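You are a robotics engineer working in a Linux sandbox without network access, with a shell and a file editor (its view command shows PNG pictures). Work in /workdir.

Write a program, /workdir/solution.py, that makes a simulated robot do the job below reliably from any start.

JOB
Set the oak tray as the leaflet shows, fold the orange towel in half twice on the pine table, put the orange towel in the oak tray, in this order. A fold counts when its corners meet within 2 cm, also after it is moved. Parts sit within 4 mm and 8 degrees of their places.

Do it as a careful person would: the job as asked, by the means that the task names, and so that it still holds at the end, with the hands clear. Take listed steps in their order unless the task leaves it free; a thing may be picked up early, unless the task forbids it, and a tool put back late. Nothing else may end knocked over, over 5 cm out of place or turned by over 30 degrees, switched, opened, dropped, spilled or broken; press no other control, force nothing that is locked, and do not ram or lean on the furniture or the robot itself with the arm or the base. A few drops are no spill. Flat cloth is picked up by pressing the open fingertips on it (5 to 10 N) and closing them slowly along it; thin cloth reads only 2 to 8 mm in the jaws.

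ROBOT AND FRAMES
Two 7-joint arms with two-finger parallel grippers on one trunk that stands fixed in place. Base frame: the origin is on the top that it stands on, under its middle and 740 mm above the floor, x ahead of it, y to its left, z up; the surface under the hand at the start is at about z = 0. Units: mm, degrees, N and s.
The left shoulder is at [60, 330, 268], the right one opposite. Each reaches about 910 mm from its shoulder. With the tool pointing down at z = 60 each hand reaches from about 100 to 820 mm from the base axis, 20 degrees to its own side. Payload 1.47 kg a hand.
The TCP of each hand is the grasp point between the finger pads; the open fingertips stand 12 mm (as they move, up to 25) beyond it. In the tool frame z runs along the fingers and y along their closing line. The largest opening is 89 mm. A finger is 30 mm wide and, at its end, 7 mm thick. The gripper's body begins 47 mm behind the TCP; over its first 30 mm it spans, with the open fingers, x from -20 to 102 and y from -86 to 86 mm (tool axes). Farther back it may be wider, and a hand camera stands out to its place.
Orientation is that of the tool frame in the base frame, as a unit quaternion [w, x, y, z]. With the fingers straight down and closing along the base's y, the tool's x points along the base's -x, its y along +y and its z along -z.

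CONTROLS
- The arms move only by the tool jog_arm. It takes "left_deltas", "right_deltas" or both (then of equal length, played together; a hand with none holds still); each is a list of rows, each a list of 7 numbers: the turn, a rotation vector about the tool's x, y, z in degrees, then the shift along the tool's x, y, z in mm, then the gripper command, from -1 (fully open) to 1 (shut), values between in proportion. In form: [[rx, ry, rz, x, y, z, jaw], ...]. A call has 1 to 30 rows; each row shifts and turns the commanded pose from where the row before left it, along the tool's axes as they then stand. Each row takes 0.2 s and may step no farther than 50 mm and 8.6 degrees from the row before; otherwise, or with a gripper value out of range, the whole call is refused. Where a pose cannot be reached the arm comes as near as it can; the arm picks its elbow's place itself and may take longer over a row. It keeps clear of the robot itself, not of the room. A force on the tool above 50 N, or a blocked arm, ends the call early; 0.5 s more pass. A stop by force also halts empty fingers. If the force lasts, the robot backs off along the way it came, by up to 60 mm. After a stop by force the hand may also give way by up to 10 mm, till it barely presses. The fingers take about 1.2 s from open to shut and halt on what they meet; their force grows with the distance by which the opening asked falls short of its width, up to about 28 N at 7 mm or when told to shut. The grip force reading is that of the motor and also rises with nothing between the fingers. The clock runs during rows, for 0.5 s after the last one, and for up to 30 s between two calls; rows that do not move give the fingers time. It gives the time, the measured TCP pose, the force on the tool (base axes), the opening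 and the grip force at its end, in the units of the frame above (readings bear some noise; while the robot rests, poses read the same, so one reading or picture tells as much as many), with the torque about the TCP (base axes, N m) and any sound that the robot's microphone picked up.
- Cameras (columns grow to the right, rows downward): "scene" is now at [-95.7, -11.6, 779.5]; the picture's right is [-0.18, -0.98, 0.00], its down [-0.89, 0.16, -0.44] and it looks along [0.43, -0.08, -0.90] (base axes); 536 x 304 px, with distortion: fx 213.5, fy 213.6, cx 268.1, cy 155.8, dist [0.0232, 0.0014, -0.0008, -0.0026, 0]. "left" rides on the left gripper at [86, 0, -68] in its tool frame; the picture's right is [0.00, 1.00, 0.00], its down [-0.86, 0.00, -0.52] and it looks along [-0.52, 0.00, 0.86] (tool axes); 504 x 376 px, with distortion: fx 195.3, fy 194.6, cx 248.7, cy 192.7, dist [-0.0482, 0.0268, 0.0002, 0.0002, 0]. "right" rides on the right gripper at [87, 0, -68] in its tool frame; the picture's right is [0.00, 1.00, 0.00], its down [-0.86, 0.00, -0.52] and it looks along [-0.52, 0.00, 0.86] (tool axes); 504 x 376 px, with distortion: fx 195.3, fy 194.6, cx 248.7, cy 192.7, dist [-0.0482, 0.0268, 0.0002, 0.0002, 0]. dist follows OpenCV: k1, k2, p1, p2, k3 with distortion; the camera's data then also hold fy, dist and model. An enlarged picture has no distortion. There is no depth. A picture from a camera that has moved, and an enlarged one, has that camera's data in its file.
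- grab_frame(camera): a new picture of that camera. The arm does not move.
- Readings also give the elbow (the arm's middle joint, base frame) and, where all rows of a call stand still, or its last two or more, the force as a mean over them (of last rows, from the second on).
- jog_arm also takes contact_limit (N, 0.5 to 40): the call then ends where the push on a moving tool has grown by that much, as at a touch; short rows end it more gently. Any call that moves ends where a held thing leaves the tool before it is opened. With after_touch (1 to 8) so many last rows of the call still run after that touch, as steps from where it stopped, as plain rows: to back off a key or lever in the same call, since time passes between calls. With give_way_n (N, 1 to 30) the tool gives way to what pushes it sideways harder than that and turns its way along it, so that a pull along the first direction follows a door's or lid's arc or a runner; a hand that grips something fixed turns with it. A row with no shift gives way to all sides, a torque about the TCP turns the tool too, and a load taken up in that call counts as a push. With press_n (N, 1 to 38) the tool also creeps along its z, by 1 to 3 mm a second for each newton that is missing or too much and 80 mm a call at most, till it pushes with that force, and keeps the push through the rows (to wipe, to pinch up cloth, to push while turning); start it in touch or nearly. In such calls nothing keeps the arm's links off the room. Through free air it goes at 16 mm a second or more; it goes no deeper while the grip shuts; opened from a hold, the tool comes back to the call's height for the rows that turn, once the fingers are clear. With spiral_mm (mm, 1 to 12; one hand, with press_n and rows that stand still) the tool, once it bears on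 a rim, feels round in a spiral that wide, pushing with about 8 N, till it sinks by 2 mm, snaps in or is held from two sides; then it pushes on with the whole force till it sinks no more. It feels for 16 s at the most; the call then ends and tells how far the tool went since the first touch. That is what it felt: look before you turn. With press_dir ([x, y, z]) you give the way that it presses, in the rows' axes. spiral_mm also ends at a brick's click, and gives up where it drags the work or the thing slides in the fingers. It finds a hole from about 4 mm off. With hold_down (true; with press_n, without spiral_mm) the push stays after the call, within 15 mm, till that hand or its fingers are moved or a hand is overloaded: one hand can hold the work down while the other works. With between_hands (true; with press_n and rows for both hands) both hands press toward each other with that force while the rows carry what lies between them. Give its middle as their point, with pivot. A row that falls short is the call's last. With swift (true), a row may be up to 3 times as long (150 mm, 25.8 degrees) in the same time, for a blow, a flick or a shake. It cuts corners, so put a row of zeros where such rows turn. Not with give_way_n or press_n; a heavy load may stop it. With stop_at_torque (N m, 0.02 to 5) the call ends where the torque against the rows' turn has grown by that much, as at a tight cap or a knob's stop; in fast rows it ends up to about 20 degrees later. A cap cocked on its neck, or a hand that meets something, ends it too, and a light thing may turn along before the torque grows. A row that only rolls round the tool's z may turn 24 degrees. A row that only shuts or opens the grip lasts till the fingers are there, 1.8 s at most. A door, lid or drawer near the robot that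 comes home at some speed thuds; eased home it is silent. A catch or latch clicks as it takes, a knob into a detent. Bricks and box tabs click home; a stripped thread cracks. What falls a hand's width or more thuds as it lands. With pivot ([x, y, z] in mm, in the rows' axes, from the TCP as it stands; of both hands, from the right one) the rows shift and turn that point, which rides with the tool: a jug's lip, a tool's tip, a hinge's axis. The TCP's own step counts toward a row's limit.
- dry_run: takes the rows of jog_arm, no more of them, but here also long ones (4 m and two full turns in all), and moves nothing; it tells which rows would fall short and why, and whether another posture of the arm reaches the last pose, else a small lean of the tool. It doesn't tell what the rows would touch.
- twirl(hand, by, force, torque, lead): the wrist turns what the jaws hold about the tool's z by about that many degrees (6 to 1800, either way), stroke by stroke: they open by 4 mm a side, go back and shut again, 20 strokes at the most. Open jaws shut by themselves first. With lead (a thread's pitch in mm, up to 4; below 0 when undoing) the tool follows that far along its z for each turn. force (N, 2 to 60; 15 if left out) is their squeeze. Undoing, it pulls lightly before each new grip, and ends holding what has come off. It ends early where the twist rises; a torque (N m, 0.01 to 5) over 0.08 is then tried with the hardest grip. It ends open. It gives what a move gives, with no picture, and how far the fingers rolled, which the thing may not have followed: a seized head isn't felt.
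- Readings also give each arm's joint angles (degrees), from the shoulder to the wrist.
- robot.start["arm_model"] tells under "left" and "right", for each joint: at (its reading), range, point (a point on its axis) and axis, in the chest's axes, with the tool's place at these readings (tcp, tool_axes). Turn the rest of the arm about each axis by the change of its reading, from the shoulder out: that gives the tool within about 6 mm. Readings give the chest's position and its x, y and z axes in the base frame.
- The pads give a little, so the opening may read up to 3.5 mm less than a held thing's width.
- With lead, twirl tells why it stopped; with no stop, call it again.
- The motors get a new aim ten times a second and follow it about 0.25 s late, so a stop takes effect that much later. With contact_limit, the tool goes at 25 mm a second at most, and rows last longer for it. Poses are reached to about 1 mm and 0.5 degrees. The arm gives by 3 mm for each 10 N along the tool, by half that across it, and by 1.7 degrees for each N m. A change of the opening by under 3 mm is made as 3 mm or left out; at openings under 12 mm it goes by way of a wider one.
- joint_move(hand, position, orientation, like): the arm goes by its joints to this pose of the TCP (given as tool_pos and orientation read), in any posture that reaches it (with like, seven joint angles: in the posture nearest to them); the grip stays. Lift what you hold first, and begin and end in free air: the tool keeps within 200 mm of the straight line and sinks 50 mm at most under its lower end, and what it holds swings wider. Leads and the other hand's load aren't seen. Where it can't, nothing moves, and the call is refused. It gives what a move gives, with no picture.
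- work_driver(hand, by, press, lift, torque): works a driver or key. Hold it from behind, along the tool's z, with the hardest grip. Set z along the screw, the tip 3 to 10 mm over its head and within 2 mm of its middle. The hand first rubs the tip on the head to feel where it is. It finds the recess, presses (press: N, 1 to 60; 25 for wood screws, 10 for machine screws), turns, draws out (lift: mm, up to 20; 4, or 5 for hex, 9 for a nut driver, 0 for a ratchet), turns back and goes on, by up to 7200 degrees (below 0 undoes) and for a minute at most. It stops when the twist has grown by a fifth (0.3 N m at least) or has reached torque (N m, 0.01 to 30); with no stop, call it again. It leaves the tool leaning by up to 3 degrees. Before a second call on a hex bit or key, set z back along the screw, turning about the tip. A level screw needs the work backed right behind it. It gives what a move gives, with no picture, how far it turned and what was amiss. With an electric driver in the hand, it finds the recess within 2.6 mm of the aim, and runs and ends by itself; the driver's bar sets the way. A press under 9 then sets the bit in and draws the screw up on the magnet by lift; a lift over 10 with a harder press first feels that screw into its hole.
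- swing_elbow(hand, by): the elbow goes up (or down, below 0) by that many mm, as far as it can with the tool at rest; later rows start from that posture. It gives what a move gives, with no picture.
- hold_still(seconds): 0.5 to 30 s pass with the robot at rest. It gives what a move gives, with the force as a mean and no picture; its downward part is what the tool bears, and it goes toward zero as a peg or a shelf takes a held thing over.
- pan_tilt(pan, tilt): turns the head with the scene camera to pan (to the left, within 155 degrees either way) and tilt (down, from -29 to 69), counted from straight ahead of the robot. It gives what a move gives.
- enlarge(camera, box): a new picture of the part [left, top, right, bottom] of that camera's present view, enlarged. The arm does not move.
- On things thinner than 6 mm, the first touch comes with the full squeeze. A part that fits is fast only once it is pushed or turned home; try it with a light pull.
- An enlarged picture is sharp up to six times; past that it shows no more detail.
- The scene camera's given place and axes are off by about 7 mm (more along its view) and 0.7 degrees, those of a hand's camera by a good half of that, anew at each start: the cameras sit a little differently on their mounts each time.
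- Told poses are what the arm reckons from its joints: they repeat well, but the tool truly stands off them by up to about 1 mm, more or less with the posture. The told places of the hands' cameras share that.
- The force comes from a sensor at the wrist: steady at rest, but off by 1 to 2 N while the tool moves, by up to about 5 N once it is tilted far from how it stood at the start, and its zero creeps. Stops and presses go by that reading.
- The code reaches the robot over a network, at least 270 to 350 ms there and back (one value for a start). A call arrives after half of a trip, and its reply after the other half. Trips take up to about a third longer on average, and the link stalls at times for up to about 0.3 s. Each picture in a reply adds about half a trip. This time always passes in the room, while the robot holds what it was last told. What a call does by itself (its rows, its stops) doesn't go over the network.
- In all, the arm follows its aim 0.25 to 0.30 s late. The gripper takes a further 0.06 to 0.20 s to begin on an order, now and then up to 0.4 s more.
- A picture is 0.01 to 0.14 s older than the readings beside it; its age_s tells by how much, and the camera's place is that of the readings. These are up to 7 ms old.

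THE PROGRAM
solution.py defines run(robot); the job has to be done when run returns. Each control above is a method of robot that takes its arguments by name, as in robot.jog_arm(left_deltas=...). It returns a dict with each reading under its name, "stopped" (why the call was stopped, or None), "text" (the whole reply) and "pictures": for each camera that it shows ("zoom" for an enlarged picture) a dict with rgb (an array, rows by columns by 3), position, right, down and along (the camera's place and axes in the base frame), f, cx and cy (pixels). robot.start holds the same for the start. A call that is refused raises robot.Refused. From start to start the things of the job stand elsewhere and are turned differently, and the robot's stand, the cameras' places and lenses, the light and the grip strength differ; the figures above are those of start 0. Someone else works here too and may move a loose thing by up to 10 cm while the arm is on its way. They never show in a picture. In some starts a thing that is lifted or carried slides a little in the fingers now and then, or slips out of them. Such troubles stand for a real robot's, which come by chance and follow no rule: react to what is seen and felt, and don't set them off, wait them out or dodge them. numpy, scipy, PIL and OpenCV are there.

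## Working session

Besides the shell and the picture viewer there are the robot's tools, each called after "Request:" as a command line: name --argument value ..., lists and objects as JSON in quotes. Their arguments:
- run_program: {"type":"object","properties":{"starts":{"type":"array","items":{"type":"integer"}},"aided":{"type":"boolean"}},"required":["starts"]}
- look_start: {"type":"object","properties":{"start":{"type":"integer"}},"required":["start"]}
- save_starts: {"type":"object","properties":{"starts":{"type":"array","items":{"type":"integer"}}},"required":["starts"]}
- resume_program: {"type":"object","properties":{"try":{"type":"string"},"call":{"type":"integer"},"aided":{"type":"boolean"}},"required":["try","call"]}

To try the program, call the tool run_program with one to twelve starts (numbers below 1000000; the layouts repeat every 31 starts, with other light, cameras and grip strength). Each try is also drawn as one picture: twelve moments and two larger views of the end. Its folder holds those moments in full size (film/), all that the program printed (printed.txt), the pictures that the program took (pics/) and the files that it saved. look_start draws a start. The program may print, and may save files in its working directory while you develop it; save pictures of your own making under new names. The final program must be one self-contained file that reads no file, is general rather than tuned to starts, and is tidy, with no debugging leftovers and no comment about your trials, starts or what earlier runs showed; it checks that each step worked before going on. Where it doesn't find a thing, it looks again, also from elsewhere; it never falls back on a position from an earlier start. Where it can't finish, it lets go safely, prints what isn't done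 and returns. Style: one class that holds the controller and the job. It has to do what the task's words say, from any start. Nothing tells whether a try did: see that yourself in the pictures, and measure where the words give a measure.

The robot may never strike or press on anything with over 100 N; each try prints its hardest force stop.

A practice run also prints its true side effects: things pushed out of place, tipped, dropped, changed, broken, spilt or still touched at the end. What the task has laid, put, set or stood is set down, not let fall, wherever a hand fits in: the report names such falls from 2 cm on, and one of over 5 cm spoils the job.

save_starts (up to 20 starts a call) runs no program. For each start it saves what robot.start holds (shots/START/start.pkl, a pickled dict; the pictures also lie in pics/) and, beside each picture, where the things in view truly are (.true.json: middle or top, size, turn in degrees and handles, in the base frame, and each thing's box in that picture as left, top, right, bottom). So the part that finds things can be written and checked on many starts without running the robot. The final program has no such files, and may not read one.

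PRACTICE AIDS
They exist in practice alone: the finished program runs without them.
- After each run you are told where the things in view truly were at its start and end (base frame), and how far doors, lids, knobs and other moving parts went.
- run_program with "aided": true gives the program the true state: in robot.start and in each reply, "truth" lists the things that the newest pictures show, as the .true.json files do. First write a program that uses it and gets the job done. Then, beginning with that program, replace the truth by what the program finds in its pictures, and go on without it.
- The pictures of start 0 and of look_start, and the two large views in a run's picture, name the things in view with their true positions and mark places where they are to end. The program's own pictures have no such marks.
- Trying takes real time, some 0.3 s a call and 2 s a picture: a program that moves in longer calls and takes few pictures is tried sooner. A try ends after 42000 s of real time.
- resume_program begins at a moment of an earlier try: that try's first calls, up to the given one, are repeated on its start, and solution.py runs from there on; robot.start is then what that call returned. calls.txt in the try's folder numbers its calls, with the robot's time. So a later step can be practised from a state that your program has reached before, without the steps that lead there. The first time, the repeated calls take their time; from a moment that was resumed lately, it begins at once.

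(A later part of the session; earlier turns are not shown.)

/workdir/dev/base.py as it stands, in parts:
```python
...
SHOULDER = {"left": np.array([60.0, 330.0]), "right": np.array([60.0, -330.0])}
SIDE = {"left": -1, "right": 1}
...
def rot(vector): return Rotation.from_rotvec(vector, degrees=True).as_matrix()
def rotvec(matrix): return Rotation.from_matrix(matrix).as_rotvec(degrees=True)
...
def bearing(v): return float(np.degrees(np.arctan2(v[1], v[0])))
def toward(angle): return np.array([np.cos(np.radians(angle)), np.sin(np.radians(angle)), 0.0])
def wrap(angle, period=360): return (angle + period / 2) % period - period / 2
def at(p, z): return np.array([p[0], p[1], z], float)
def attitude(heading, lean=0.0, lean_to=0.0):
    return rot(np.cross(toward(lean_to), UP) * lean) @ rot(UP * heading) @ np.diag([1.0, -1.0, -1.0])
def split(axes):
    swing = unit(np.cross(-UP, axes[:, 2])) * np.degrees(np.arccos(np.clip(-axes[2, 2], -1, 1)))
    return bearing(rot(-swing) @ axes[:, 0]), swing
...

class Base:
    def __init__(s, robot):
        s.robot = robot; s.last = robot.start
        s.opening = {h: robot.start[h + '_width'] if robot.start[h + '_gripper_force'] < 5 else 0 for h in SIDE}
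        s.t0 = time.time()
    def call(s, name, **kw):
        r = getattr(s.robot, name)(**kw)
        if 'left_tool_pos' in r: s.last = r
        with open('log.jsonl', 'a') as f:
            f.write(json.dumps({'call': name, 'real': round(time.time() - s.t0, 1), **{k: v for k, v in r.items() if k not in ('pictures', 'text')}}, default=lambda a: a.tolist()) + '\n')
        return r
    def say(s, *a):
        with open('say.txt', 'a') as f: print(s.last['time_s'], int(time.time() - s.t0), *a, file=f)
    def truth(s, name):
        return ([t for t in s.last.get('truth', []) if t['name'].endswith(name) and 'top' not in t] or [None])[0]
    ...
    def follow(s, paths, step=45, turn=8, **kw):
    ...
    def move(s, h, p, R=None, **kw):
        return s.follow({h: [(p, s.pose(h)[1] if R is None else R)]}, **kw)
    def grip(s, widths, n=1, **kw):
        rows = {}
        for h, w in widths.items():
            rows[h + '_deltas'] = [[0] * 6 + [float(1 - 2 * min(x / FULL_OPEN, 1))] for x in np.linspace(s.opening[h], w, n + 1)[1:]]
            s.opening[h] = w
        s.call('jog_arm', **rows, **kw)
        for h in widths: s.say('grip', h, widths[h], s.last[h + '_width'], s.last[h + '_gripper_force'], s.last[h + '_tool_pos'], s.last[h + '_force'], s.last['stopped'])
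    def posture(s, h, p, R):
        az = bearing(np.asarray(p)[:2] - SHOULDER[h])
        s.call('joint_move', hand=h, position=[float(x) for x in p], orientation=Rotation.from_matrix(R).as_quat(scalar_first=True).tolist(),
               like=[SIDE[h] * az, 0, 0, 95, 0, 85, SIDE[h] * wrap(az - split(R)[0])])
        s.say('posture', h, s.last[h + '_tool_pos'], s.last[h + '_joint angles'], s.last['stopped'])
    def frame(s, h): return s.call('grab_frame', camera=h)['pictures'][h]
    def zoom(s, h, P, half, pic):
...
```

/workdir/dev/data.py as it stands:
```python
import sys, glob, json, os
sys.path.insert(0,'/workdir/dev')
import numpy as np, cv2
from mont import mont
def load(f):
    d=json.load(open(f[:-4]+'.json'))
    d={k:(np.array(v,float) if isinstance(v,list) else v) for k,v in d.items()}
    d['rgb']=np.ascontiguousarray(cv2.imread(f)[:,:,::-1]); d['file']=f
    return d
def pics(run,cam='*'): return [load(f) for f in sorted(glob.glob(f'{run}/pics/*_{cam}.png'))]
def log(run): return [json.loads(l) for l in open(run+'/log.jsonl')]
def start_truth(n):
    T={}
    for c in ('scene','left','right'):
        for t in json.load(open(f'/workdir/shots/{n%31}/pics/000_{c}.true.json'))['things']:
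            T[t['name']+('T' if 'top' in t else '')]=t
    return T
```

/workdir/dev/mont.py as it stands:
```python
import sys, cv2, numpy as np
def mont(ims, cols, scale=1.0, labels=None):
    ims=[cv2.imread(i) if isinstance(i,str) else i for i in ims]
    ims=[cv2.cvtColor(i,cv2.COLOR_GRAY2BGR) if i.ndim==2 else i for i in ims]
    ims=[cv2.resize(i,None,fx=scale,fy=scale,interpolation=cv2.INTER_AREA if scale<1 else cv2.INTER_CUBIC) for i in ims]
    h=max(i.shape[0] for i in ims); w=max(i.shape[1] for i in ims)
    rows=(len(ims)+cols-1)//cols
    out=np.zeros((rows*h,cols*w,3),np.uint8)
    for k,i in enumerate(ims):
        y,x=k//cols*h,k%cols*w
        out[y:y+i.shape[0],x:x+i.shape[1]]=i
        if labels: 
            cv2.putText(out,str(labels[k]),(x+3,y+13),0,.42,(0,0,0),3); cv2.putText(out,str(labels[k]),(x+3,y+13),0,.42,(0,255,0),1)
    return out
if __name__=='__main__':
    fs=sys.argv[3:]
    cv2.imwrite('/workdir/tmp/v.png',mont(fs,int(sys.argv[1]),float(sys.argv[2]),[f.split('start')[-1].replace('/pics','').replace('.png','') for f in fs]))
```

View /workdir/tmp/v.png

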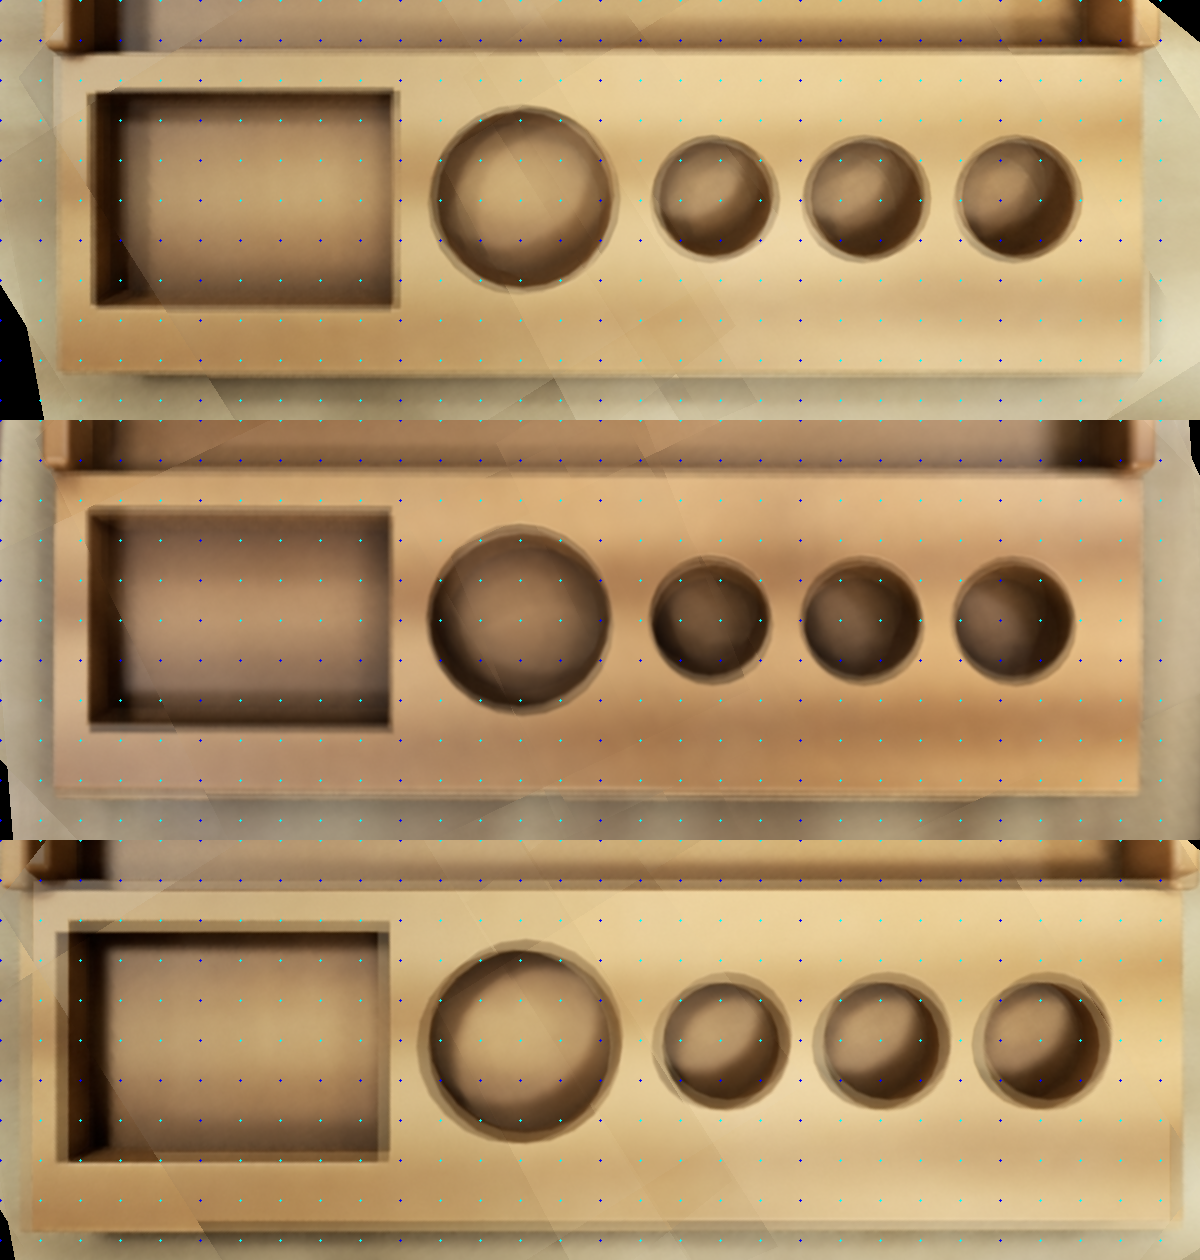

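```bash
cd /workdir
python3 - <<'EOF'
import pickle
d=pickle.load(open('/workdir/shots/0/start.pkl','rb'))
s=open('/workdir/dev/base.py').read()
s=s.replace('class Base:','''ARM_MODEL = %r
def clearance(q):
    """Room between the upper arm and the leaflet's top edge."""
    y = np.arange(60.0, 260, 10); a, b = np.radians(q[:2])
    u, v = 55 * np.cos(a) + y * np.sin(a), y * np.cos(a) - 55 * np.sin(a)
    along, across = u * np.sin(b), u * np.cos(b)
    return min(np.min(np.sqrt(across ** 2 + (along - p) ** 2 + (v - w) ** 2)) for p, w in [(0, 85), (30, 85), (60, 85), (90, 85), (115, 80), (40, 55), (80, 30), (115, 40), (115, 0), (160, 0), (200, 0)]) - 53

class Arm:
    def __init__(s, model, h):
        s.at, s.range, s.point, s.axis, s.tcp = (np.array(model[k], float) for k in ('at', 'range', 'point', 'axis', 'tcp'))
        s.axes = np.array(model['tool_axes']).T; s.h = h
    def forward(s, q):
        R, t, points, axes = np.eye(3), np.array([0, 0, 268.0]), [], []
        for point, axis, turn in zip(s.point, s.axis, rot(s.axis * (q - s.at)[:, None])):
            points.append(R @ point + t); axes.append(R @ axis)
            R = R @ turn; t = points[-1] - R @ point
        p = R @ s.tcp + t
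        return p, R @ s.axes, np.vstack([np.cross(axes, p - np.array(points)).T * np.pi / 180, np.array(axes).T])
    def solve(s, p, R, q):
        q = np.array(q, float)
        for _ in range(25):
            p0, R0, J = s.forward(q); e = np.r_[p - p0, rotvec(R @ R0.T)]
            if np.abs(e).max() < .3: return q
            J = J[:, 1:]; d = np.linalg.solve(J.T @ J + .005 * np.eye(6), J.T @ e)
            q[1:] += d * min(1, 25 / np.abs(d).max())
    def best(s, p, R):
        reach = np.asarray(p)[:2] - SHOULDER[s.h]; az = SIDE[s.h] * bearing(reach); out = []
        for j1 in (range(20, 81, 6) if s.h == 'right' else range(90, 171, 10)):
            q = s.solve(p, R, [j1, 20 if s.h == 'right' else -40, (az - j1) * .8, 100, 0, 70, SIDE[s.h] * wrap(bearing(reach) - split(R)[0])])
            if q is None: continue
            q = wrap(q); margin = np.minimum(q - s.range[:, 0], s.range[:, 1] - q)
            if margin.min() > 3: out.append((np.exp(-margin / 15).sum() + (q[1] / 90) ** 2 + np.exp(-clearance(q) / 10) * 2, q))
        return min(out, key=lambda o: o[0])[1] if out else None

class Base:''' % d['arm_model'])
s=s.replace("        s.t0 = time.time()\n","        s.t0 = time.time(); s.arm = {h: Arm(ARM_MODEL[h], h) for h in SIDE}\n")
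i=s.index('    def posture'); j=s.index('    def frame')
s=s[:i]+'''    def posture(s, h, p, R, work=None):
        q = s.arm[h].best(p if work is None else work, R); q = s.arm[h].solve(p, R, q)
        s.call('joint_move', hand=h, position=[float(x) for x in p], orientation=Rotation.from_matrix(R).as_quat(scalar_first=True).tolist(), like=q.tolist())
        s.say('posture', h, s.last[h + '_tool_pos'], s.last[h + '_joint angles'], np.round(q), s.last['stopped'])
'''+s[j:]
open('/workdir/dev/base.py','w').write(s)
EOF
python3 -c "
import sys; sys.path.insert(0,'dev')
from base import *
np.set_printoptions(precision=0,suppress=True)
print(clearance([-4.4,10.8]),clearance([6.1,21.6]),clearance([16,37.6]))
for h,L in (('right',[(300,-378,30),(345,-100,40),(372,213,30),(665,-30,45),(680,-375,90),(700,-258,90),(480,-260,330),(500,150,25),(600,100,25),(700,50,25),(420,100,25)]),('left',[(480,230,330),(420,480,330),(700,250,25),(700,480,25),(700,100,25),(420,50,25),(300,450,25),(500,300,580),(480,50,230)])):
  A=Arm(ARM_MODEL[h],h)
  for p in L:
    for lean in (0,25):
      t=time.time(); q=A.best(np.array(p,float),attitude(0,lean,bearing(np.array(p[:2])-SHOULDER[h]))); print(h,p,lean,q,q is not None and round(clearance(q)),round(time.time()-t,2),end=' | ')
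    print()
"
cat > dev/e1.py <<'EOF'
def run(robot):
    s = Base(robot)
    def T():
        t = s.truth('towel'); s.say('towel', t and (t['own_corners'], t['centre'], t['lies_open'])); return t
    t = T(); k = np.array(t['own_corners'][1]); c = np.array(t['centre'])
    s.follow({'left': [([480, 300, 330], attitude(-110))], 'right': [([480, -260, 330], attitude(110))]})
    s.posture('left', [480, 300, 330], attitude(-70))
    s.posture('right', [480, -200, 330], attitude(70))
    s.follow({'left': [(at(k, 150), attitude(0))], 'right': [([500, -50, 330], attitude(-90, 55, 90))]})
    a = bearing(c - k); R = attitude(wrap(a, 180)); p = k + 8 * toward(a)
    s.opening['left'] = 40
    s.move('left', at(p, 100), R)
    s.move('left', at(p, 26), R, step=20); s.frame('left')
    s.grip({'left': 0}, 4); T()
    s.move('left', at(p, 250), R, step=30); T()
    s.move('left', [520, 330, 580], attitude(0), step=30); T()
    for a in (0, 60, 120):
        s.move('left', [520, 330, 580], attitude(a)); s.frame('right'); s.frame('left'); T()
    s.follow({'left': [([560, 480, 560], attitude(90)), ([560, 400, 350], attitude(90)), ([560, 80, 45], attitude(90))]}, step=30)
    s.frame('right'); s.frame('left'); s.frame('scene'); T()
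EOF
cat dev/base.py dev/e1.py > solution.py
```

```text
-4.289019136049717 6.429974646205551 3.439172576568815
right (300, -378, 30) 0 [ 38. -28. -64. 171. -51.  33.  23.] 54 0.03 | right (300, -378, 30) 25 [  20.  -19.  -58.  173. -135.    7.   95.] 31 0.05 | 
right (345, -100, 40) 0 [ 74.   4. -34. 150.   4.  27.  36.] 69 0.01 | right (345, -100, 40) 25 [ 80.   4. -46. 168. -17. -17.  52.] 72 0.02 | 
right (372, 213, 30) 0 [ 74.  45. -18.  87.  16.  50.  51.] 34 0.01 | right (372, 213, 30) 25 [ 74.  36. -11. 112.  32.   8.  36.] 43 0.02 | 
right (665, -30, 45) 0 [ 38.  55. -19.  68.  18.  60.  18.] -2 0.03 | right (665, -30, 45) 25 [ 56.  47. -32.  97.  53.  23.  -9.] 19 0.02 | 
right (680, -375, 90) 0 [ 26.  45. -41.  86.  32.  61. -22.] 6 0.04 | right (680, -375, 90) 25 [ 32.  33. -36. 112.  49.  21. -39.] 20 0.03 | 
right (700, -258, 90) 0 [ 26.  46. -28.  79.  23.  61.  -6.] 6 0.03 | right (700, -258, 90) 25 [ 38.  36. -33. 107.  45.  22. -25.] 22 0.02 | 
right (480, -260, 330) 0 [ 44. -12. -31. 111.  -6.  79.  15.] 57 0.01 | right (480, -260, 330) 25 [ 38. -32. -24. 136. -19.  50.  24.] 54 0.01 | 
right (500, 150, 25) 0 [ 62.  51. -21.  78.  20.  54.  37.] 19 0.01 | right (500, 150, 25) 25 [ 68.  42. -19. 105.  43.  13.  16.] 33 0.01 | 
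right (600, 100, 25) 0 [ 50.  61. -21.  60.  21.  62.  30.] -2 0.02 | right (600, 100, 25) 25 [ 62.  50. -26.  93.  47.  20.   7.] 21 0.01 | 
right (700, 50, 25) 0 None False 0.05 | right (700, 50, 25) 25 [ 50.  59. -26.  76.  41.  28.   7.] 1 0.02 | 
right (420, 100, 25) 0 [ 68.  35. -20. 106.  17.  42.  39.] 40 0.01 | right (420, 100, 25) 25 [ 68.  30. -12. 125.  51.   2.   9.] 45 0.02 | 
left (480, 230, 330) 0 [ 90. -25. -62. 109. -23.  84.  33.] 86 0.01 | left (480, 230, 330) 25 [ 130.   46. -133.  132.   46.   63.  -21.] 79 0.01 | 
left (420, 480, 330) 0 [ 100.   27. -135.  117.   19.   83.  -40.] 66 0.01 | left (420, 480, 330) 25 [ 110.   47. -145.  139.   37.   61.  -52.] 62 0.01 | 
left (700, 250, 25) 0 [ 150.  -67. -120.   77.  -59.   69.   35.] 74 0.03 | left (700, 250, 25) 25 [ 140.  -57. -127.  102.  -82.   34.   58.] 82 0.03 | 
left (700, 480, 25) 0 [ 140.  -60. -138.   74.  -41.   62.    7.] 82 0.03 | left (700, 480, 25) 25 [ 130.  -51. -140.  100.  -68.   25.   32.] 89 0.02 | 
left (700, 100, 25) 0 [ 170.  -72. -120.   63.  -59.   73.   43.] 48 0.04 | left (700, 100, 25) 25 [ 160.  -58. -132.   93.  -74.   33.   64.] 64 0.03 | 
left (420, 50, 25) 0 [ 90.  30. -51. 129.  39.  38.  10.] 59 0.02 | left (420, 50, 25) 25 [110.  37. -62. 140. 102.  24. -38.] 68 0.03 | 
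left (300, 450, 25) 0 [  90.   27. -103.  166.   54.   33.  -64.] 60 0.01 | left (300, 450, 25) 25 [ 100.   33.  -95.  173.  122.   22. -111.] 63 0.02 | 
left (500, 300, 580) 0 None False 0.04 | left (500, 300, 580) 25 [ 90. -31. -48.  78. -38.  99.  28.] 88 0.01 | 
left (480, 50, 230) 0 [ 90.  13. -61. 109.  12.  66.  25.] 70 0.02 | left (480, 50, 230) 25 [ 90. -14. -55. 134. -22.  30.  50.] 83 0.01 | 
```

Request:
run_program --starts '[25]' --aided true

```text
start 25: the program ran to its end; ended at 50 s after 24 calls; force stops 0; side effects: wt towel is still touched; picture: runs/007_start25/film.png
truly, at the start (base frame, mm): oak tray middle [573.0, -186.0, 12.0], turned 91.0 degrees; teal miniature middle [384.0, 85.0, 44.0], turned 127.0 degrees; pink miniature middle [368.0, 211.0, 14.0], turned 1.0 degrees; yellow miniature middle [345.0, 35.0, 44.0], turned 90.0 degrees; stoneware crock middle [361.0, -25.0, 31.0], turned 158.0 degrees; wide cork middle [359.0, -112.0, 19.0], turned -95.0 degrees; china dish middle [345.0, -237.0, 20.0], turned 90.0 degrees; olive soap tablet middle [345.0, -164.0, 19.0], turned 90.0 degrees; orange towel middle [579.0, 283.0, 20.0], its own corners [[547.0, 348.0, 3.0], [473.0, 231.0, 15.0], [666.0, 247.0, 3.0], [636.0, 334.0, 8.0]], 31% lying open; pine table top [340.0, -10.0, 0.0], turned -90.0 degrees; oak tray top [574.0, -224.0, 6.0], turned 91.0 degrees; yellow t-shirt middle [606.0, -441.0, 31.0], its own corners (two of the hem, then the upper outer ends) [[574.0, -453.0, 9.0], [600.0, -460.0, 1.0], [664.0, -528.0, 1.0], [579.0, -342.0, 2.0]], the middle of its top edge [650.0, -425.0, 2.0], 22% lying open; oak tray leaflet middle [168.0, 41.0, 133.0], turned 91.0 degrees; toiletries board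 middle [345.0, -50.0, 4.0], turned 90.0 degrees
truly, at the end (base frame, mm): oak tray middle [573.0, -186.0, 12.0], turned 91.0 degrees; teal miniature middle [384.0, 85.0, 44.0], turned 127.0 degrees; pink miniature middle [368.0, 211.0, 14.0], turned 1.0 degrees; yellow miniature middle [345.0, 35.0, 44.0], turned 90.0 degrees; stoneware crock middle [361.0, -25.0, 31.0], turned 158.0 degrees; wide cork middle [359.0, -112.0, 19.0], turned -95.0 degrees; china dish middle [345.0, -237.0, 20.0], turned 90.0 degrees; olive soap tablet middle [345.0, -164.0, 19.0], turned 90.0 degrees; orange towel middle [481.0, 323.0, 243.0], its own corners [[468.0, 290.0, 108.0], [448.0, 305.0, 466.0], [474.0, 330.0, 245.0], [537.0, 347.0, 13.0]], 15% lying open; pine table top [340.0, -10.0, 0.0], turned -90.0 degrees; oak tray top [574.0, -224.0, 6.0], turned 91.0 degrees; toiletries board middle [345.0, -50.0, 4.0], turned 90.0 degrees; oak tray leaflet middle [168.0, 41.0, 133.0], turned 91.0 degrees
```

```bash
cd /workdir; cut -c1-330 runs/007_start25/say.txt | tail -n +5; python3 dev/mont.py 4 0.8 $(ls runs/007_start25/pics/*.png | tail -n +4 | head -8)
```

```text
9.4 7 posture right [479.6, -200.1, 329.8] [51.9, -9.2, -31.7, 108.5, -5.1, 79.4, -48.6] [ 56. -10. -35. 109.  -6.  79. -48.] None
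15.7 13 move left [473. 231. 150.] [473.3, 230.3, 149.1] [102.2, 38.7, -96.6, 130.3, 44.1, 63.6, -19.3] [0.1, 0.0, 0.1] 88.8 None
15.7 13 move right [500 -50 330] [500.8, -50.0, 330.6] [42.2, -3.8, -27.8, 118.8, 60.0, 64.1, 76.2] [-0.3, 0.4, 0.2] 88.8 None
17.4 14 move left [480. 235. 100.] [480.7, 233.9, 99.8] [94.7, 44.2, -87.4, 131.3, 53.4, 60.1, 0.5] [0.3, 0.0, -0.2] 40.0 None
19.1 17 move left [480. 235.  26.] [479.8, 234.7, 26.5] [85.9, 47.7, -73.3, 132.1, 63.2, 52.4, -4.2] [0.1, -0.1, 0.0] 40.0 None
31.7 53 grip left 0 3.6 11.9 [479.9, 235.2, 26.4] [0.1, 0.1, 0.2] None
31.7 53 towel ([[547.0, 348.0, 3.0], [472.0, 231.0, 8.0], [666.0, 247.0, 3.0], [636.0, 334.0, 8.0]], [579.0, 283.0, 20.0], 0.3)
34.3 62 move left [480. 235. 250.] [480.1, 235.1, 250.0] [104.3, 42.0, -109.5, 119.7, 39.8, 79.6, 6.4] [0.2, 0.3, -0.1] 3.6 None
34.3 62 towel ([[546.0, 346.0, 3.0], [472.0, 231.0, 232.0], [495.0, 236.0, 9.0], [643.0, 331.0, 8.0]], [559.0, 288.0, 66.0], 0.25)
38.1 74 move left [520 330 580] [516.1, 321.5, 545.0] [18.8, 30.6, -63.7, 22.9, 40.3, 135.1, -8.0] [0.0, 0.0, -0.6] 3.6 None
38.1 74 towel ([[516.0, 317.0, 167.0], [508.0, 320.0, 526.0], [542.0, 341.0, 305.0], [602.0, 326.0, 74.0]], [544.0, 326.0, 304.0], 0.16)
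39.2 78 move left [520 330 580] [516.0, 321.6, 545.0] [18.8, 30.6, -63.7, 22.9, 40.3, 135.0, -8.0] [-0.1, 0.1, -0.6] 3.6 None
39.2 81 towel ([[520.0, 310.0, 168.0], [507.0, 320.0, 526.0], [543.0, 339.0, 305.0], [604.0, 323.0, 74.0]], [546.0, 325.0, 304.0], 0.16)
41.5 86 move left [520 330 580] [514.9, 322.3, 545.3] [19.5, 27.3, -52.8, 26.8, 29.8, 132.1, -3.3] [0.2, 0.1, -0.7] 3.6 None
41.5 89 towel ([[531.0, 307.0, 169.0], [507.0, 320.0, 526.0], [543.0, 337.0, 305.0], [600.0, 335.0, 74.0]], [545.0, 327.0, 304.0], 0.15)
43.9 94 move left [520 330 580] [514.9, 323.5, 546.5] [14.2, 29.9, -51.2, 20.2, 33.1, 135.0, 8.9] [-0.1, -0.1, -0.6] 3.6 None
43.9 98 towel ([[529.0, 307.0, 169.0], [507.0, 320.0, 528.0], [537.0, 341.0, 306.0], [594.0, 355.0, 75.0]], [541.0, 334.0, 305.0], 0.15)
48.7 112 move left [560  80  45] [455.9, 309.0, 484.8] [79.3, -19.5, -56.9, 81.9, -16.9, 108.2, 39.1] [0.2, -0.4, -0.4] 3.2 None
48.7 119 towel ([[468.0, 272.0, 110.0], [448.0, 305.0, 466.0], [484.0, 310.0, 245.0], [514.0, 322.0, 10.0]], [476.0, 310.0, 243.0], 0.14)
```

View /workdir/tmp/v.png

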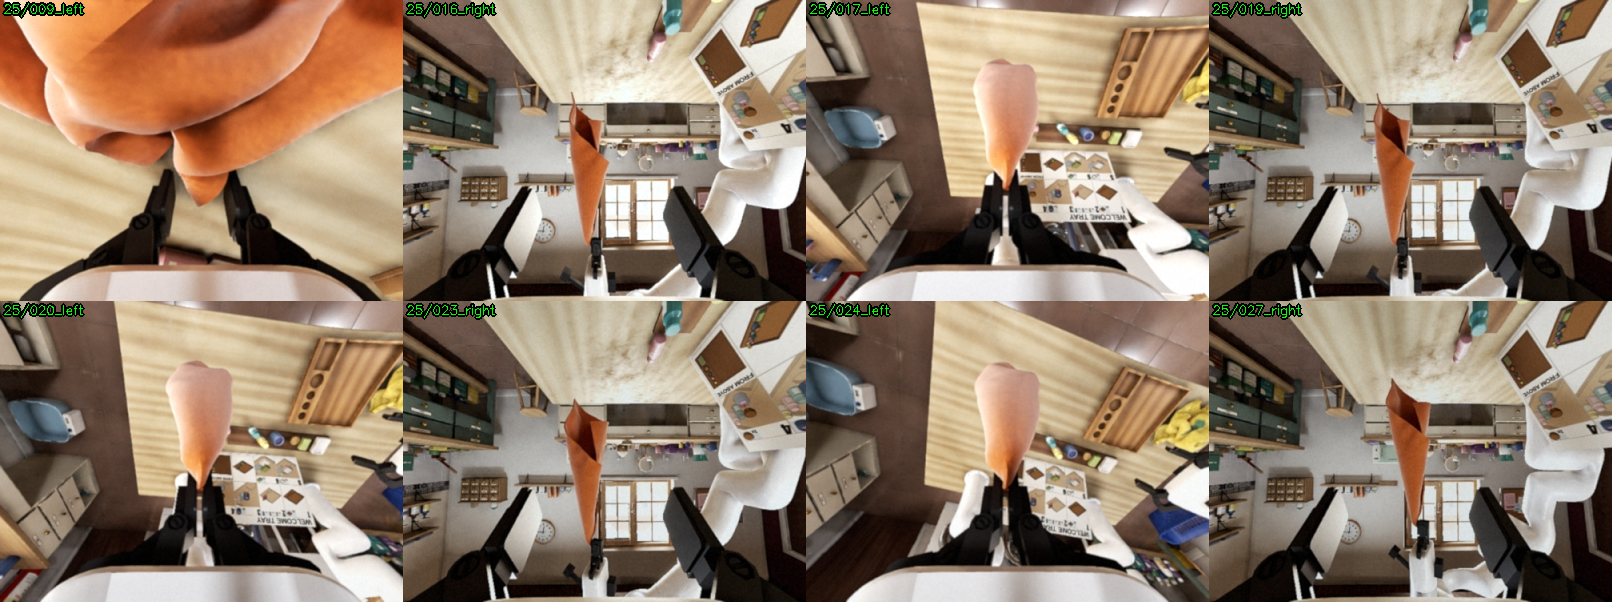

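```bash
cd /workdir; python3 - <<'EOF'
s=open('/workdir/dev/base.py').read()
s=s.replace("        return r\n    def say","""        extra = [l for l in r['text'].split('\\n') if not l.startswith(('time_s', 'left_', 'right_', 'chest', 'head pan', 'taken')) and 'joints allow' not in l and 'times; it' not in l]
        if extra: s.say('TEXT', name, extra)
        return r
    def say""")
s=s.replace("range(20, 81, 6) if s.h == 'right' else range(90, 171, 10)","range(20, 81, 6)").replace("20 if s.h == 'right' else -40","20")
s+='''
    def T(s, tag=''):
        t = s.truth('towel')
        if not t: s.frame('scene'); t = s.truth('towel')
        k = np.array(t['own_corners'])
        s.say('TOWEL', tag, k.astype(int).tolist(), t['lies_open'], 'top', t['top_z'], 'd01,12,23,30,02,13', [int(np.linalg.norm(k[i] - k[j])) for i, j in ((0,1),(1,2),(2,3),(3,0),(0,2),(1,3))]); return t
'''
open('/workdir/dev/base.py','w').write(s)
EOF
cat > dev/e1.py <<'EOF'
def run(robot):
    s = Base(robot)
    def pinch(h, i, inward=None):
        t = s.T(); k = np.array(t['own_corners'][i]); c = np.array(t['centre'])
        a = bearing(c - k) if inward is None else inward
        az = bearing(k[:2] - SHOULDER[h])
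        R = attitude(az + wrap(a - az, 180)); p = k + 12 * toward(a)
        s.opening[h] = 60
        s.move(h, at(p, 130), R); s.frame(h)
        s.move(h, at(p, 25.5), R, step=30)
        s.grip({h: 0}); s.T(); s.frame(h)
        return p, R
    s.follow({'left': [([480, 300, 330], attitude(-110))], 'right': [([480, -260, 330], attitude(110))]})
    s.posture('left', [480, 300, 330], attitude(-70))
    s.posture('right', [480, -200, 330], attitude(70))
    p, R = pinch('left', 1)
    s.follow({'left': [(at(p, 250), R), ([540, 280, 540], attitude(0, 40, 0))]}, step=40); s.T('hang')
    s.follow({'left': [([550, 90, 510], attitude(0, 40, 0)), ([550, 130, 440], attitude(0, 30, 0)), ([550, 490, 130], attitude(0, 0, 0))]}, step=30); s.T('laid')
    p, R = pinch('right', 3)
    Rr = attitude(90, 20, 40); Rl = attitude(0)
    s.follow({'left': [([520, 520, 300], Rl), ([430, 520, 290], Rl)], 'right': [([520, 85, 300], Rr), ([430, 85, 290], Rr)]}, step=35); s.T('diag'); s.frame('scene')
    s.follow({'left': [([450, 520, 220], Rl), ([660, 520, 45], Rl)], 'right': [([450, 85, 220], Rr), ([660, 85, 45], Rr)]}, step=30); s.T('diag laid')
    s.grip({'right': 40})
    s.move('right', [600, 85, 200], Rr); s.frame('scene')
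    p, R = pinch('right', 0, 0)
    Rr = attitude(0, 20, 40)
    s.follow({'left': [([620, 510, 250], Rl), ([520, 450, 400], Rl)], 'right': [(at(p, 250), R), ([520, 100, 400], Rr)]}, step=35); s.T('edge'); s.frame('scene')
    s.follow({'left': [([690, 450, 310], Rl), ([670, 450, 260], Rl), ([430, 450, 45], Rl)], 'right': [([680, 100, 310], attitude(0, 35, 40)), ([670, 100, 260], attitude(0, 35, 40)), ([430, 100, 45], Rr)]}, step=30); s.T('laid flat')
    s.grip({'right': 40, 'left': 40})
    s.follow({'left': [([430, 450, 120], Rl), ([600, 350, 280], Rl)], 'right': [([430, 100, 120], Rr), ([480, -100, 280], Rr)]}); s.T('free'); s.frame('left')
EOF
cat dev/base.py dev/e1.py > solution.py
```

```text
(no output)
```

Request:
run_program --starts '[25,18,4]' --aided true

```text
start 25: the program ran to its end; ended at 66 s after 32 calls; force stops 0; side effects: none; picture: runs/008_start25/film.png
truly, at the start (base frame, mm): oak tray middle [573.0, -186.0, 12.0], turned 91.0 degrees; teal miniature middle [384.0, 85.0, 44.0], turned 127.0 degrees; pink miniature middle [368.0, 211.0, 14.0], turned 1.0 degrees; yellow miniature middle [345.0, 35.0, 44.0], turned 90.0 degrees; stoneware crock middle [361.0, -25.0, 31.0], turned 158.0 degrees; wide cork middle [359.0, -112.0, 19.0], turned -95.0 degrees; china dish middle [345.0, -237.0, 20.0], turned 90.0 degrees; olive soap tablet middle [345.0, -164.0, 19.0], turned 90.0 degrees; orange towel middle [579.0, 283.0, 20.0], its own corners [[547.0, 348.0, 3.0], [473.0, 231.0, 15.0], [666.0, 247.0, 3.0], [636.0, 334.0, 8.0]], 31% lying open; pine table top [340.0, -10.0, 0.0], turned -90.0 degrees; oak tray top [574.0, -224.0, 6.0], turned 91.0 degrees; yellow t-shirt middle [606.0, -441.0, 31.0],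 its own corners (two of the hem, then the upper outer ends) [[574.0, -453.0, 9.0], [600.0, -460.0, 1.0], [664.0, -528.0, 1.0], [579.0, -342.0, 2.0]], the middle of its top edge [650.0, -425.0, 2.0], 22% lying open; oak tray leaflet middle [168.0, 41.0, 133.0], turned 91.0 degrees; toiletries board middle [345.0, -50.0, 4.0], turned 90.0 degrees
truly, at the end (base frame, mm): oak tray middle [573.0, -186.0, 12.0], turned 91.0 degrees; teal miniature middle [384.0, 85.0, 44.0], turned 127.0 degrees; pink miniature middle [368.0, 211.0, 14.0], turned 1.0 degrees; yellow miniature middle [345.0, 35.0, 44.0], turned 90.0 degrees; stoneware crock middle [361.0, -25.0, 31.0], turned 158.0 degrees; wide cork middle [359.0, -112.0, 19.0], turned -95.0 degrees; china dish middle [345.0, -237.0, 20.0], turned 90.0 degrees; olive soap tablet middle [345.0, -164.0, 19.0], turned 90.0 degrees; orange towel middle [587.0, 464.0, 16.0], its own corners [[630.0, 405.0, 9.0], [420.0, 469.0, 8.0], [645.0, 391.0, 3.0], [580.0, 343.0, 3.0]], 31% lying open; pine table top [340.0, -10.0, 0.0], turned -90.0 degrees; oak tray top [574.0, -224.0, 6.0], turned 91.0 degrees; toiletries board middle [345.0, -50.0, 4.0], turned 90.0 degrees; oak tray leaflet middle [169.0, 42.0, 133.0], turned 90.0 degrees; yellow t-shirt middle [606.0, -441.0, 31.0], its own corners (two of the hem, then the upper outer ends) [[574.0, -453.0, 9.0], [600.0, -460.0, 1.0], [664.0, -528.0, 1.0], [579.0, -342.0, 2.0]], the middle of its top edge [650.0, -425.0, 2.0], 22% lying open

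start 18: the program ran to its end; ended at 65 s after 32 calls; force stops 0; side effects: none; picture: runs/008_start18/film.png
truly, at the start (base frame, mm): oak tray middle [556.0, -136.0, 12.0], turned 94.0 degrees; teal miniature middle [422.0, 43.0, 36.0], turned -6.0 degrees; pink miniature middle [347.0, 153.0, 44.0], turned -83.0 degrees; yellow miniature middle [348.0, 73.0, 44.0], turned -26.0 degrees; stoneware crock middle [339.0, -27.0, 31.0], turned 92.0 degrees; wide cork middle [342.0, -97.0, 19.0], turned 92.0 degrees; china dish middle [329.0, -250.0, 20.0], turned -177.0 degrees; olive soap tablet middle [344.0, -161.0, 19.0], turned 92.0 degrees; orange towel middle [623.0, 314.0, 18.0], its own corners [[589.0, 371.0, 3.0], [532.0, 237.0, 15.0], [717.0, 290.0, 3.0], [672.0, 392.0, 4.0]], 32% lying open; pine table top [340.0, -10.0, 0.0], turned -90.0 degrees; oak tray top [558.0, -174.0, 6.0], turned 94.0 degrees; toiletries board middle [340.0, -47.0, 4.0], turned 92.0 degrees; oak tray leaflet middle [166.0, -14.0, 133.0], turned 89.0 degrees; yellow t-shirt middle [606.0, -442.0, 31.0], its own corners (two of the hem, then the upper outer ends) [[574.0, -453.0, 9.0], [600.0, -460.0, 1.0], [664.0, -528.0, 1.0], [579.0, -342.0, 2.0]], the middle of its top edge [649.0, -425.0, 2.0], 22% lying open
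truly, at the end (base frame, mm): oak tray middle [556.0, -136.0, 12.0], turned 94.0 degrees; teal miniature middle [424.0, 42.0, 36.0], turned -3.0 degrees; pink miniature middle [347.0, 153.0, 44.0], turned -83.0 degrees; yellow miniature middle [348.0, 73.0, 44.0], turned -26.0 degrees; stoneware crock middle [339.0, -27.0, 31.0], turned 92.0 degrees; wide cork middle [342.0, -97.0, 19.0], turned 92.0 degrees; china dish middle [329.0, -250.0, 20.0], turned -177.0 degrees; olive soap tablet middle [344.0, -161.0, 19.0], turned 92.0 degrees; orange towel middle [601.0, 462.0, 12.0], its own corners [[566.0, 435.0, 8.0], [419.0, 446.0, 7.0], [671.0, 474.0, 8.0], [604.0, 342.0, 3.0]], 36% lying open; pine table top [340.0, -10.0, 0.0], turned -90.0 degrees; oak tray top [558.0, -174.0, 6.0], turned 94.0 degrees; toiletries board middle [340.0, -47.0, 4.0], turned 92.0 degrees; oak tray leaflet middle [183.0, -13.0, 133.0], turned 92.0 degrees; yellow t-shirt middle [606.0, -442.0, 31.0], its own corners (two of the hem, then the upper outer ends) [[574.0, -453.0, 9.0], [600.0, -460.0, 1.0], [664.0, -528.0, 1.0], [579.0, -342.0, 2.0]], the middle of its top edge [649.0, -425.0, 2.0], 22% lying open

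start 4: the program ran to its end; ended at 64 s after 32 calls; force stops 0; side effects: none; picture: runs/008_start4/film.png
truly, at the start (base frame, mm): oak tray middle [577.0, -181.0, 12.0], turned 89.0 degrees; teal miniature middle [387.0, 99.0, 44.0], turned -121.0 degrees; pink miniature middle [345.0, 147.0, 44.0], turned 90.0 degrees; yellow miniature middle [329.0, 65.0, 44.0], turned 85.0 degrees; stoneware crock middle [371.0, -28.0, 31.0], turned -157.0 degrees; wide cork middle [353.0, -102.0, 19.0], turned 3.0 degrees; china dish middle [324.0, -261.0, 20.0], turned 79.0 degrees; olive soap tablet middle [345.0, -164.0, 19.0], turned 90.0 degrees; orange towel middle [598.0, 281.0, 20.0], its own corners [[573.0, 349.0, 3.0], [493.0, 234.0, 15.0], [687.0, 241.0, 3.0], [671.0, 328.0, 9.0]], 30% lying open; pine table top [340.0, -10.0, 0.0], turned -90.0 degrees; oak tray top [576.0, -219.0, 6.0], turned 89.0 degrees; yellow t-shirt middle [606.0, -441.0, 31.0], its own corners (two of the hem, then the upper outer ends) [[574.0, -453.0, 9.0], [600.0, -460.0, 1.0], [664.0, -528.0, 1.0], [579.0, -342.0, 2.0]], the middle of its top edge [650.0, -425.0, 2.0], 22% lying open; oak tray leaflet middle [165.0, 21.0, 133.0], turned 91.0 degrees; toiletries board middle [345.0, -50.0, 4.0], turned 90.0 degrees
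truly, at the end (base frame, mm): oak tray middle [577.0, -181.0, 12.0], turned 89.0 degrees; teal miniature middle [387.0, 99.0, 44.0], turned -121.0 degrees; pink miniature middle [345.0, 147.0, 44.0], turned 90.0 degrees; yellow miniature middle [329.0, 65.0, 44.0], turned 85.0 degrees; stoneware crock middle [371.0, -28.0, 31.0], turned -157.0 degrees; wide cork middle [353.0, -102.0, 19.0], turned 3.0 degrees; china dish middle [324.0, -261.0, 20.0], turned 79.0 degrees; olive soap tablet middle [345.0, -164.0, 19.0], turned 90.0 degrees; orange towel middle [598.0, 451.0, 14.0], its own corners [[545.0, 401.0, 3.0], [416.0, 457.0, 8.0], [647.0, 441.0, 14.0], [592.0, 348.0, 3.0]], 32% lying open; pine table top [340.0, -10.0, 0.0], turned -90.0 degrees; oak tray top [576.0, -219.0, 6.0], turned 89.0 degrees; toiletries board middle [345.0, -50.0, 4.0], turned 90.0 degrees; oak tray leaflet middle [175.0, 30.0, 133.0], turned 92.0 degrees; yellow t-shirt middle [606.0, -441.0, 31.0], its own corners (two of the hem, then the upper outer ends) [[574.0, -453.0, 9.0], [600.0, -460.0, 1.0], [664.0, -528.0, 1.0], [579.0, -342.0, 2.0]], the middle of its top edge [650.0, -425.0, 2.0], 22% lying open
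```

```bash
cd /workdir; cut -c1-230 runs/008_start18/say.txt | tail -n +9 | sed 's/, /,/g; s/\.0\b//g; s/d01,12,23,30,02,13//' | head -42; python3 dev/mont.py 4 0.75 $(ls runs/008_start18/pics/*.png | tail -n +4 | head -12)
```

```text
14.3 17 TOWEL  [[589,371,3],[532,236,8],[717,290,3],[672,392,4]] 0.32 top 60  [146,192,111,85,151,209]
19.1 35 move left [540 280 540] [539.1,278.6,540.8] [46.1,-25.9,-26,103.7,-26,62.3,23] [0.1,-0.5,-0.5] 3.2 None
19.1 35 TOWEL hang [[608,286,194],[540,278,520],[570,272,331],[612,339,104]] 0.14 top 555  [333,191,240,104,142,426]
25.2 58 move left [550 490 130] [552.1,490.8,129.8] [24.7,21.6,-46.3,114,19.5,52.1,-31.8] [-0.2,-0.2,-0.4] 3.2 None
25.2 58 TOWEL laid [[585,211,8],[540,490,113],[550,314,14],[577,192,3]] 0.36 top 130  [301,202,125,21,108,319]
25.2 58 TOWEL  [[585,211,8],[540,490,113],[550,314,14],[577,192,3]] 0.36 top 130  [301,202,125,21,108,319]
29.3 72 TEXT jog_arm ['right hand out of reach,approached as far as the arm can: row 11 (row 11: the arm is stretched; short by 41 mm and 1 degrees)','the right upper arm leant on something,up to 37 N','hardest press of ba
29.3 72 move right [578. 204. 130.] [559.8,161.2,162.2] [51.1,58.7,-17.8,39.8,15,83.2,-45.3] [-0.1,-0.1,0] 60.1 stopped in row 11 (right hand): the arm was blocked (upper arm on something outside); the commanded pose
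32 81 TEXT jog_arm ['right hand out of reach,approached as far as the arm can: row 3 (row 3: the arm is stretched; short by 17 mm and 0 degrees)','the right upper arm leant on something,up to 52 N','hardest press of base
32 81 move right [578. 204.  26.] [554.5,174.8,141.8] [51.8,60.9,-16.9,39.3,14.7,81.2,-44.6] [0,0.2,0.1] 60.1 stopped in row 3 (right hand): the arm was blocked (upper arm on something outside); the commanded pose is
33.9 87 TEXT jog_arm ['hardest press of base,trunk or arm so far: 49 N','stops so far: 2']
33.9 87 grip right 0 0 20.7 [554.6,174.8,141.6] [-0.2,0.2,0] None
33.9 87 TOWEL  [[585,211,8],[539,491,113],[550,314,14],[577,192,3]] 0.36 top 130  [302,203,125,21,108,320]
37.1 99 TEXT jog_arm ['hardest press of base,trunk or arm so far: 49 N','stops so far: 2']
37.1 99 move left [430 520 290] [429,519.7,290.3] [27.3,-19.1,-47.6,119.1,-14.4,74.6,-14.8] [0.2,-0.7,-0.1] 3.2 None
37.1 99 move right [430  85 290] [429.6,84.9,290.2] [67.1,0.6,-17.9,112.7,-4.1,47,-38.3] [0.3,0.5,0.1] 0 None
37.1 99 TOWEL diag [[542,413,8],[417,519,274],[382,514,67],[621,366,3]] 0.28 top 290  [312,209,288,92,198,372]
41.1 116 TEXT jog_arm ['hardest press of base,trunk or arm so far: 49 N','stops so far: 2']
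41.1 116 move left [660 520  45] [661.1,521.2,45.7] [8.9,49.8,-36.2,84.1,32.5,56.7,-35.6] [-0.7,-0.1,0.3] 3.2 None
41.1 116 move right [660  85  45] [660.6,85,44.9] [42.4,52.1,-10.9,77.6,18.5,32,-66.8] [-0.1,0.3,0.3] 0 None
41.1 116 TOWEL diag laid [[544,412,9],[649,520,29],[504,550,63],[620,362,3]] 0.33 top 63  [151,151,228,91,153,162]
42.8 123 TEXT jog_arm ['hardest press of base,trunk or arm so far: 49 N','stops so far: 2']
42.8 123 grip right 40 40 0.1 [660,85,44.7] [-0.3,0.1,0.1] None
44.5 130 TEXT jog_arm ['hardest press of base,trunk or arm so far: 49 N','stops so far: 2']
44.5 130 move right [600  85 200] [599.6,84.7,199.4] [50.6,29.7,-16.5,89.3,13.3,42.7,-60.7] [-0.3,-0.1,-0.1] 40 None
44.5 133 TOWEL  [[544,412,9],[649,520,29],[505,549,63],[620,362,3]] 0.33 top 63  [151,150,227,91,152,162]
47.3 144 TEXT jog_arm ['right hand out of reach,approached as far as the arm can: row 6 (row 6: the arm is stretched; short by 5 mm and 1 degrees)','the right upper arm leant on something,up to 21 N','hardest press of base
47.3 144 move right [556. 412. 130.] [581.7,219.8,169.5] [51.4,66.7,-18.3,27.2,15.9,76,-9.2] [0.3,0.1,0] 60.1 None
49 153 TEXT jog_arm ['right hand out of reach,approached as far as the arm can: row 1 (row 1: the arm is stretched; short by 24 mm and 5 degrees)','the right upper arm leant on something,up to 21 N','hardest press of bas
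49 153 move right [556. 412.  26.] [580.8,222.8,170.1] [50.5,69.8,-17.6,21.2,15.4,78.3,-7.9] [0,-0.1,0.2] 60.1 None
51.1 162 TEXT jog_arm ['hardest press of base,trunk or arm so far: 49 N','stops so far: 2']
51.1 162 grip right 0 0 22.8 [580.6,222.8,169.2] [-0.3,-0.1,0.2] None
51.1 162 TOWEL  [[544,412,9],[649,520,29],[505,549,63],[620,362,3]] 0.33 top 63  [151,150,227,91,152,162]
52.9 170 TEXT jog_arm ['right hand out of reach,approached as far as the arm can: row 1 (row 1: the arm is stretched; short by 25 mm and 6 degrees)','hardest press of base,trunk or arm so far: 49 N','stops so far: 2']
52.9 170 move left [520 450 400] [656.3,519.2,71.6] [10,46.4,-37.3,85.6,30.9,58.4,-35] [-0.1,-0.4,-0.5] 3.2 None
52.9 170 move right [520 100 400] [580.5,222.8,169.2] [50.5,69.7,-17.7,21.4,15.3,78.3,-7.4] [-0.2,0,0] 0 None
52.9 170 TOWEL edge [[544,412,8],[644,519,55],[498,549,60],[620,361,3]] 0.34 top 71  [153,149,231,91,153,168]
59 195 TEXT jog_arm ['hardest press of base,trunk or arm so far: 49 N','stops so far: 2']
59 195 move left [430 450  45] [429.5,450.1,45.6] [29.4,7.9,-46.2,145.5,12,29.7,-27.2] [0.3,-0.3,0] 3.2 None
59 195 move right [430 100  45] [430.8,101.9,51.2] [75.6,27.7,-23.7,123,24.6,12.9,33.1] [0.9,0.2,9.5] 0 None
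59 195 TOWEL laid flat [[566,435,8],[417,450,29],[671,474,8],[604,342,3]] 0.35 top 46  [151,255,148,100,112,217]
61.3 203 TEXT jog_arm ['hardest press of base,trunk or arm so far: 49 N','stops so far: 2']
```

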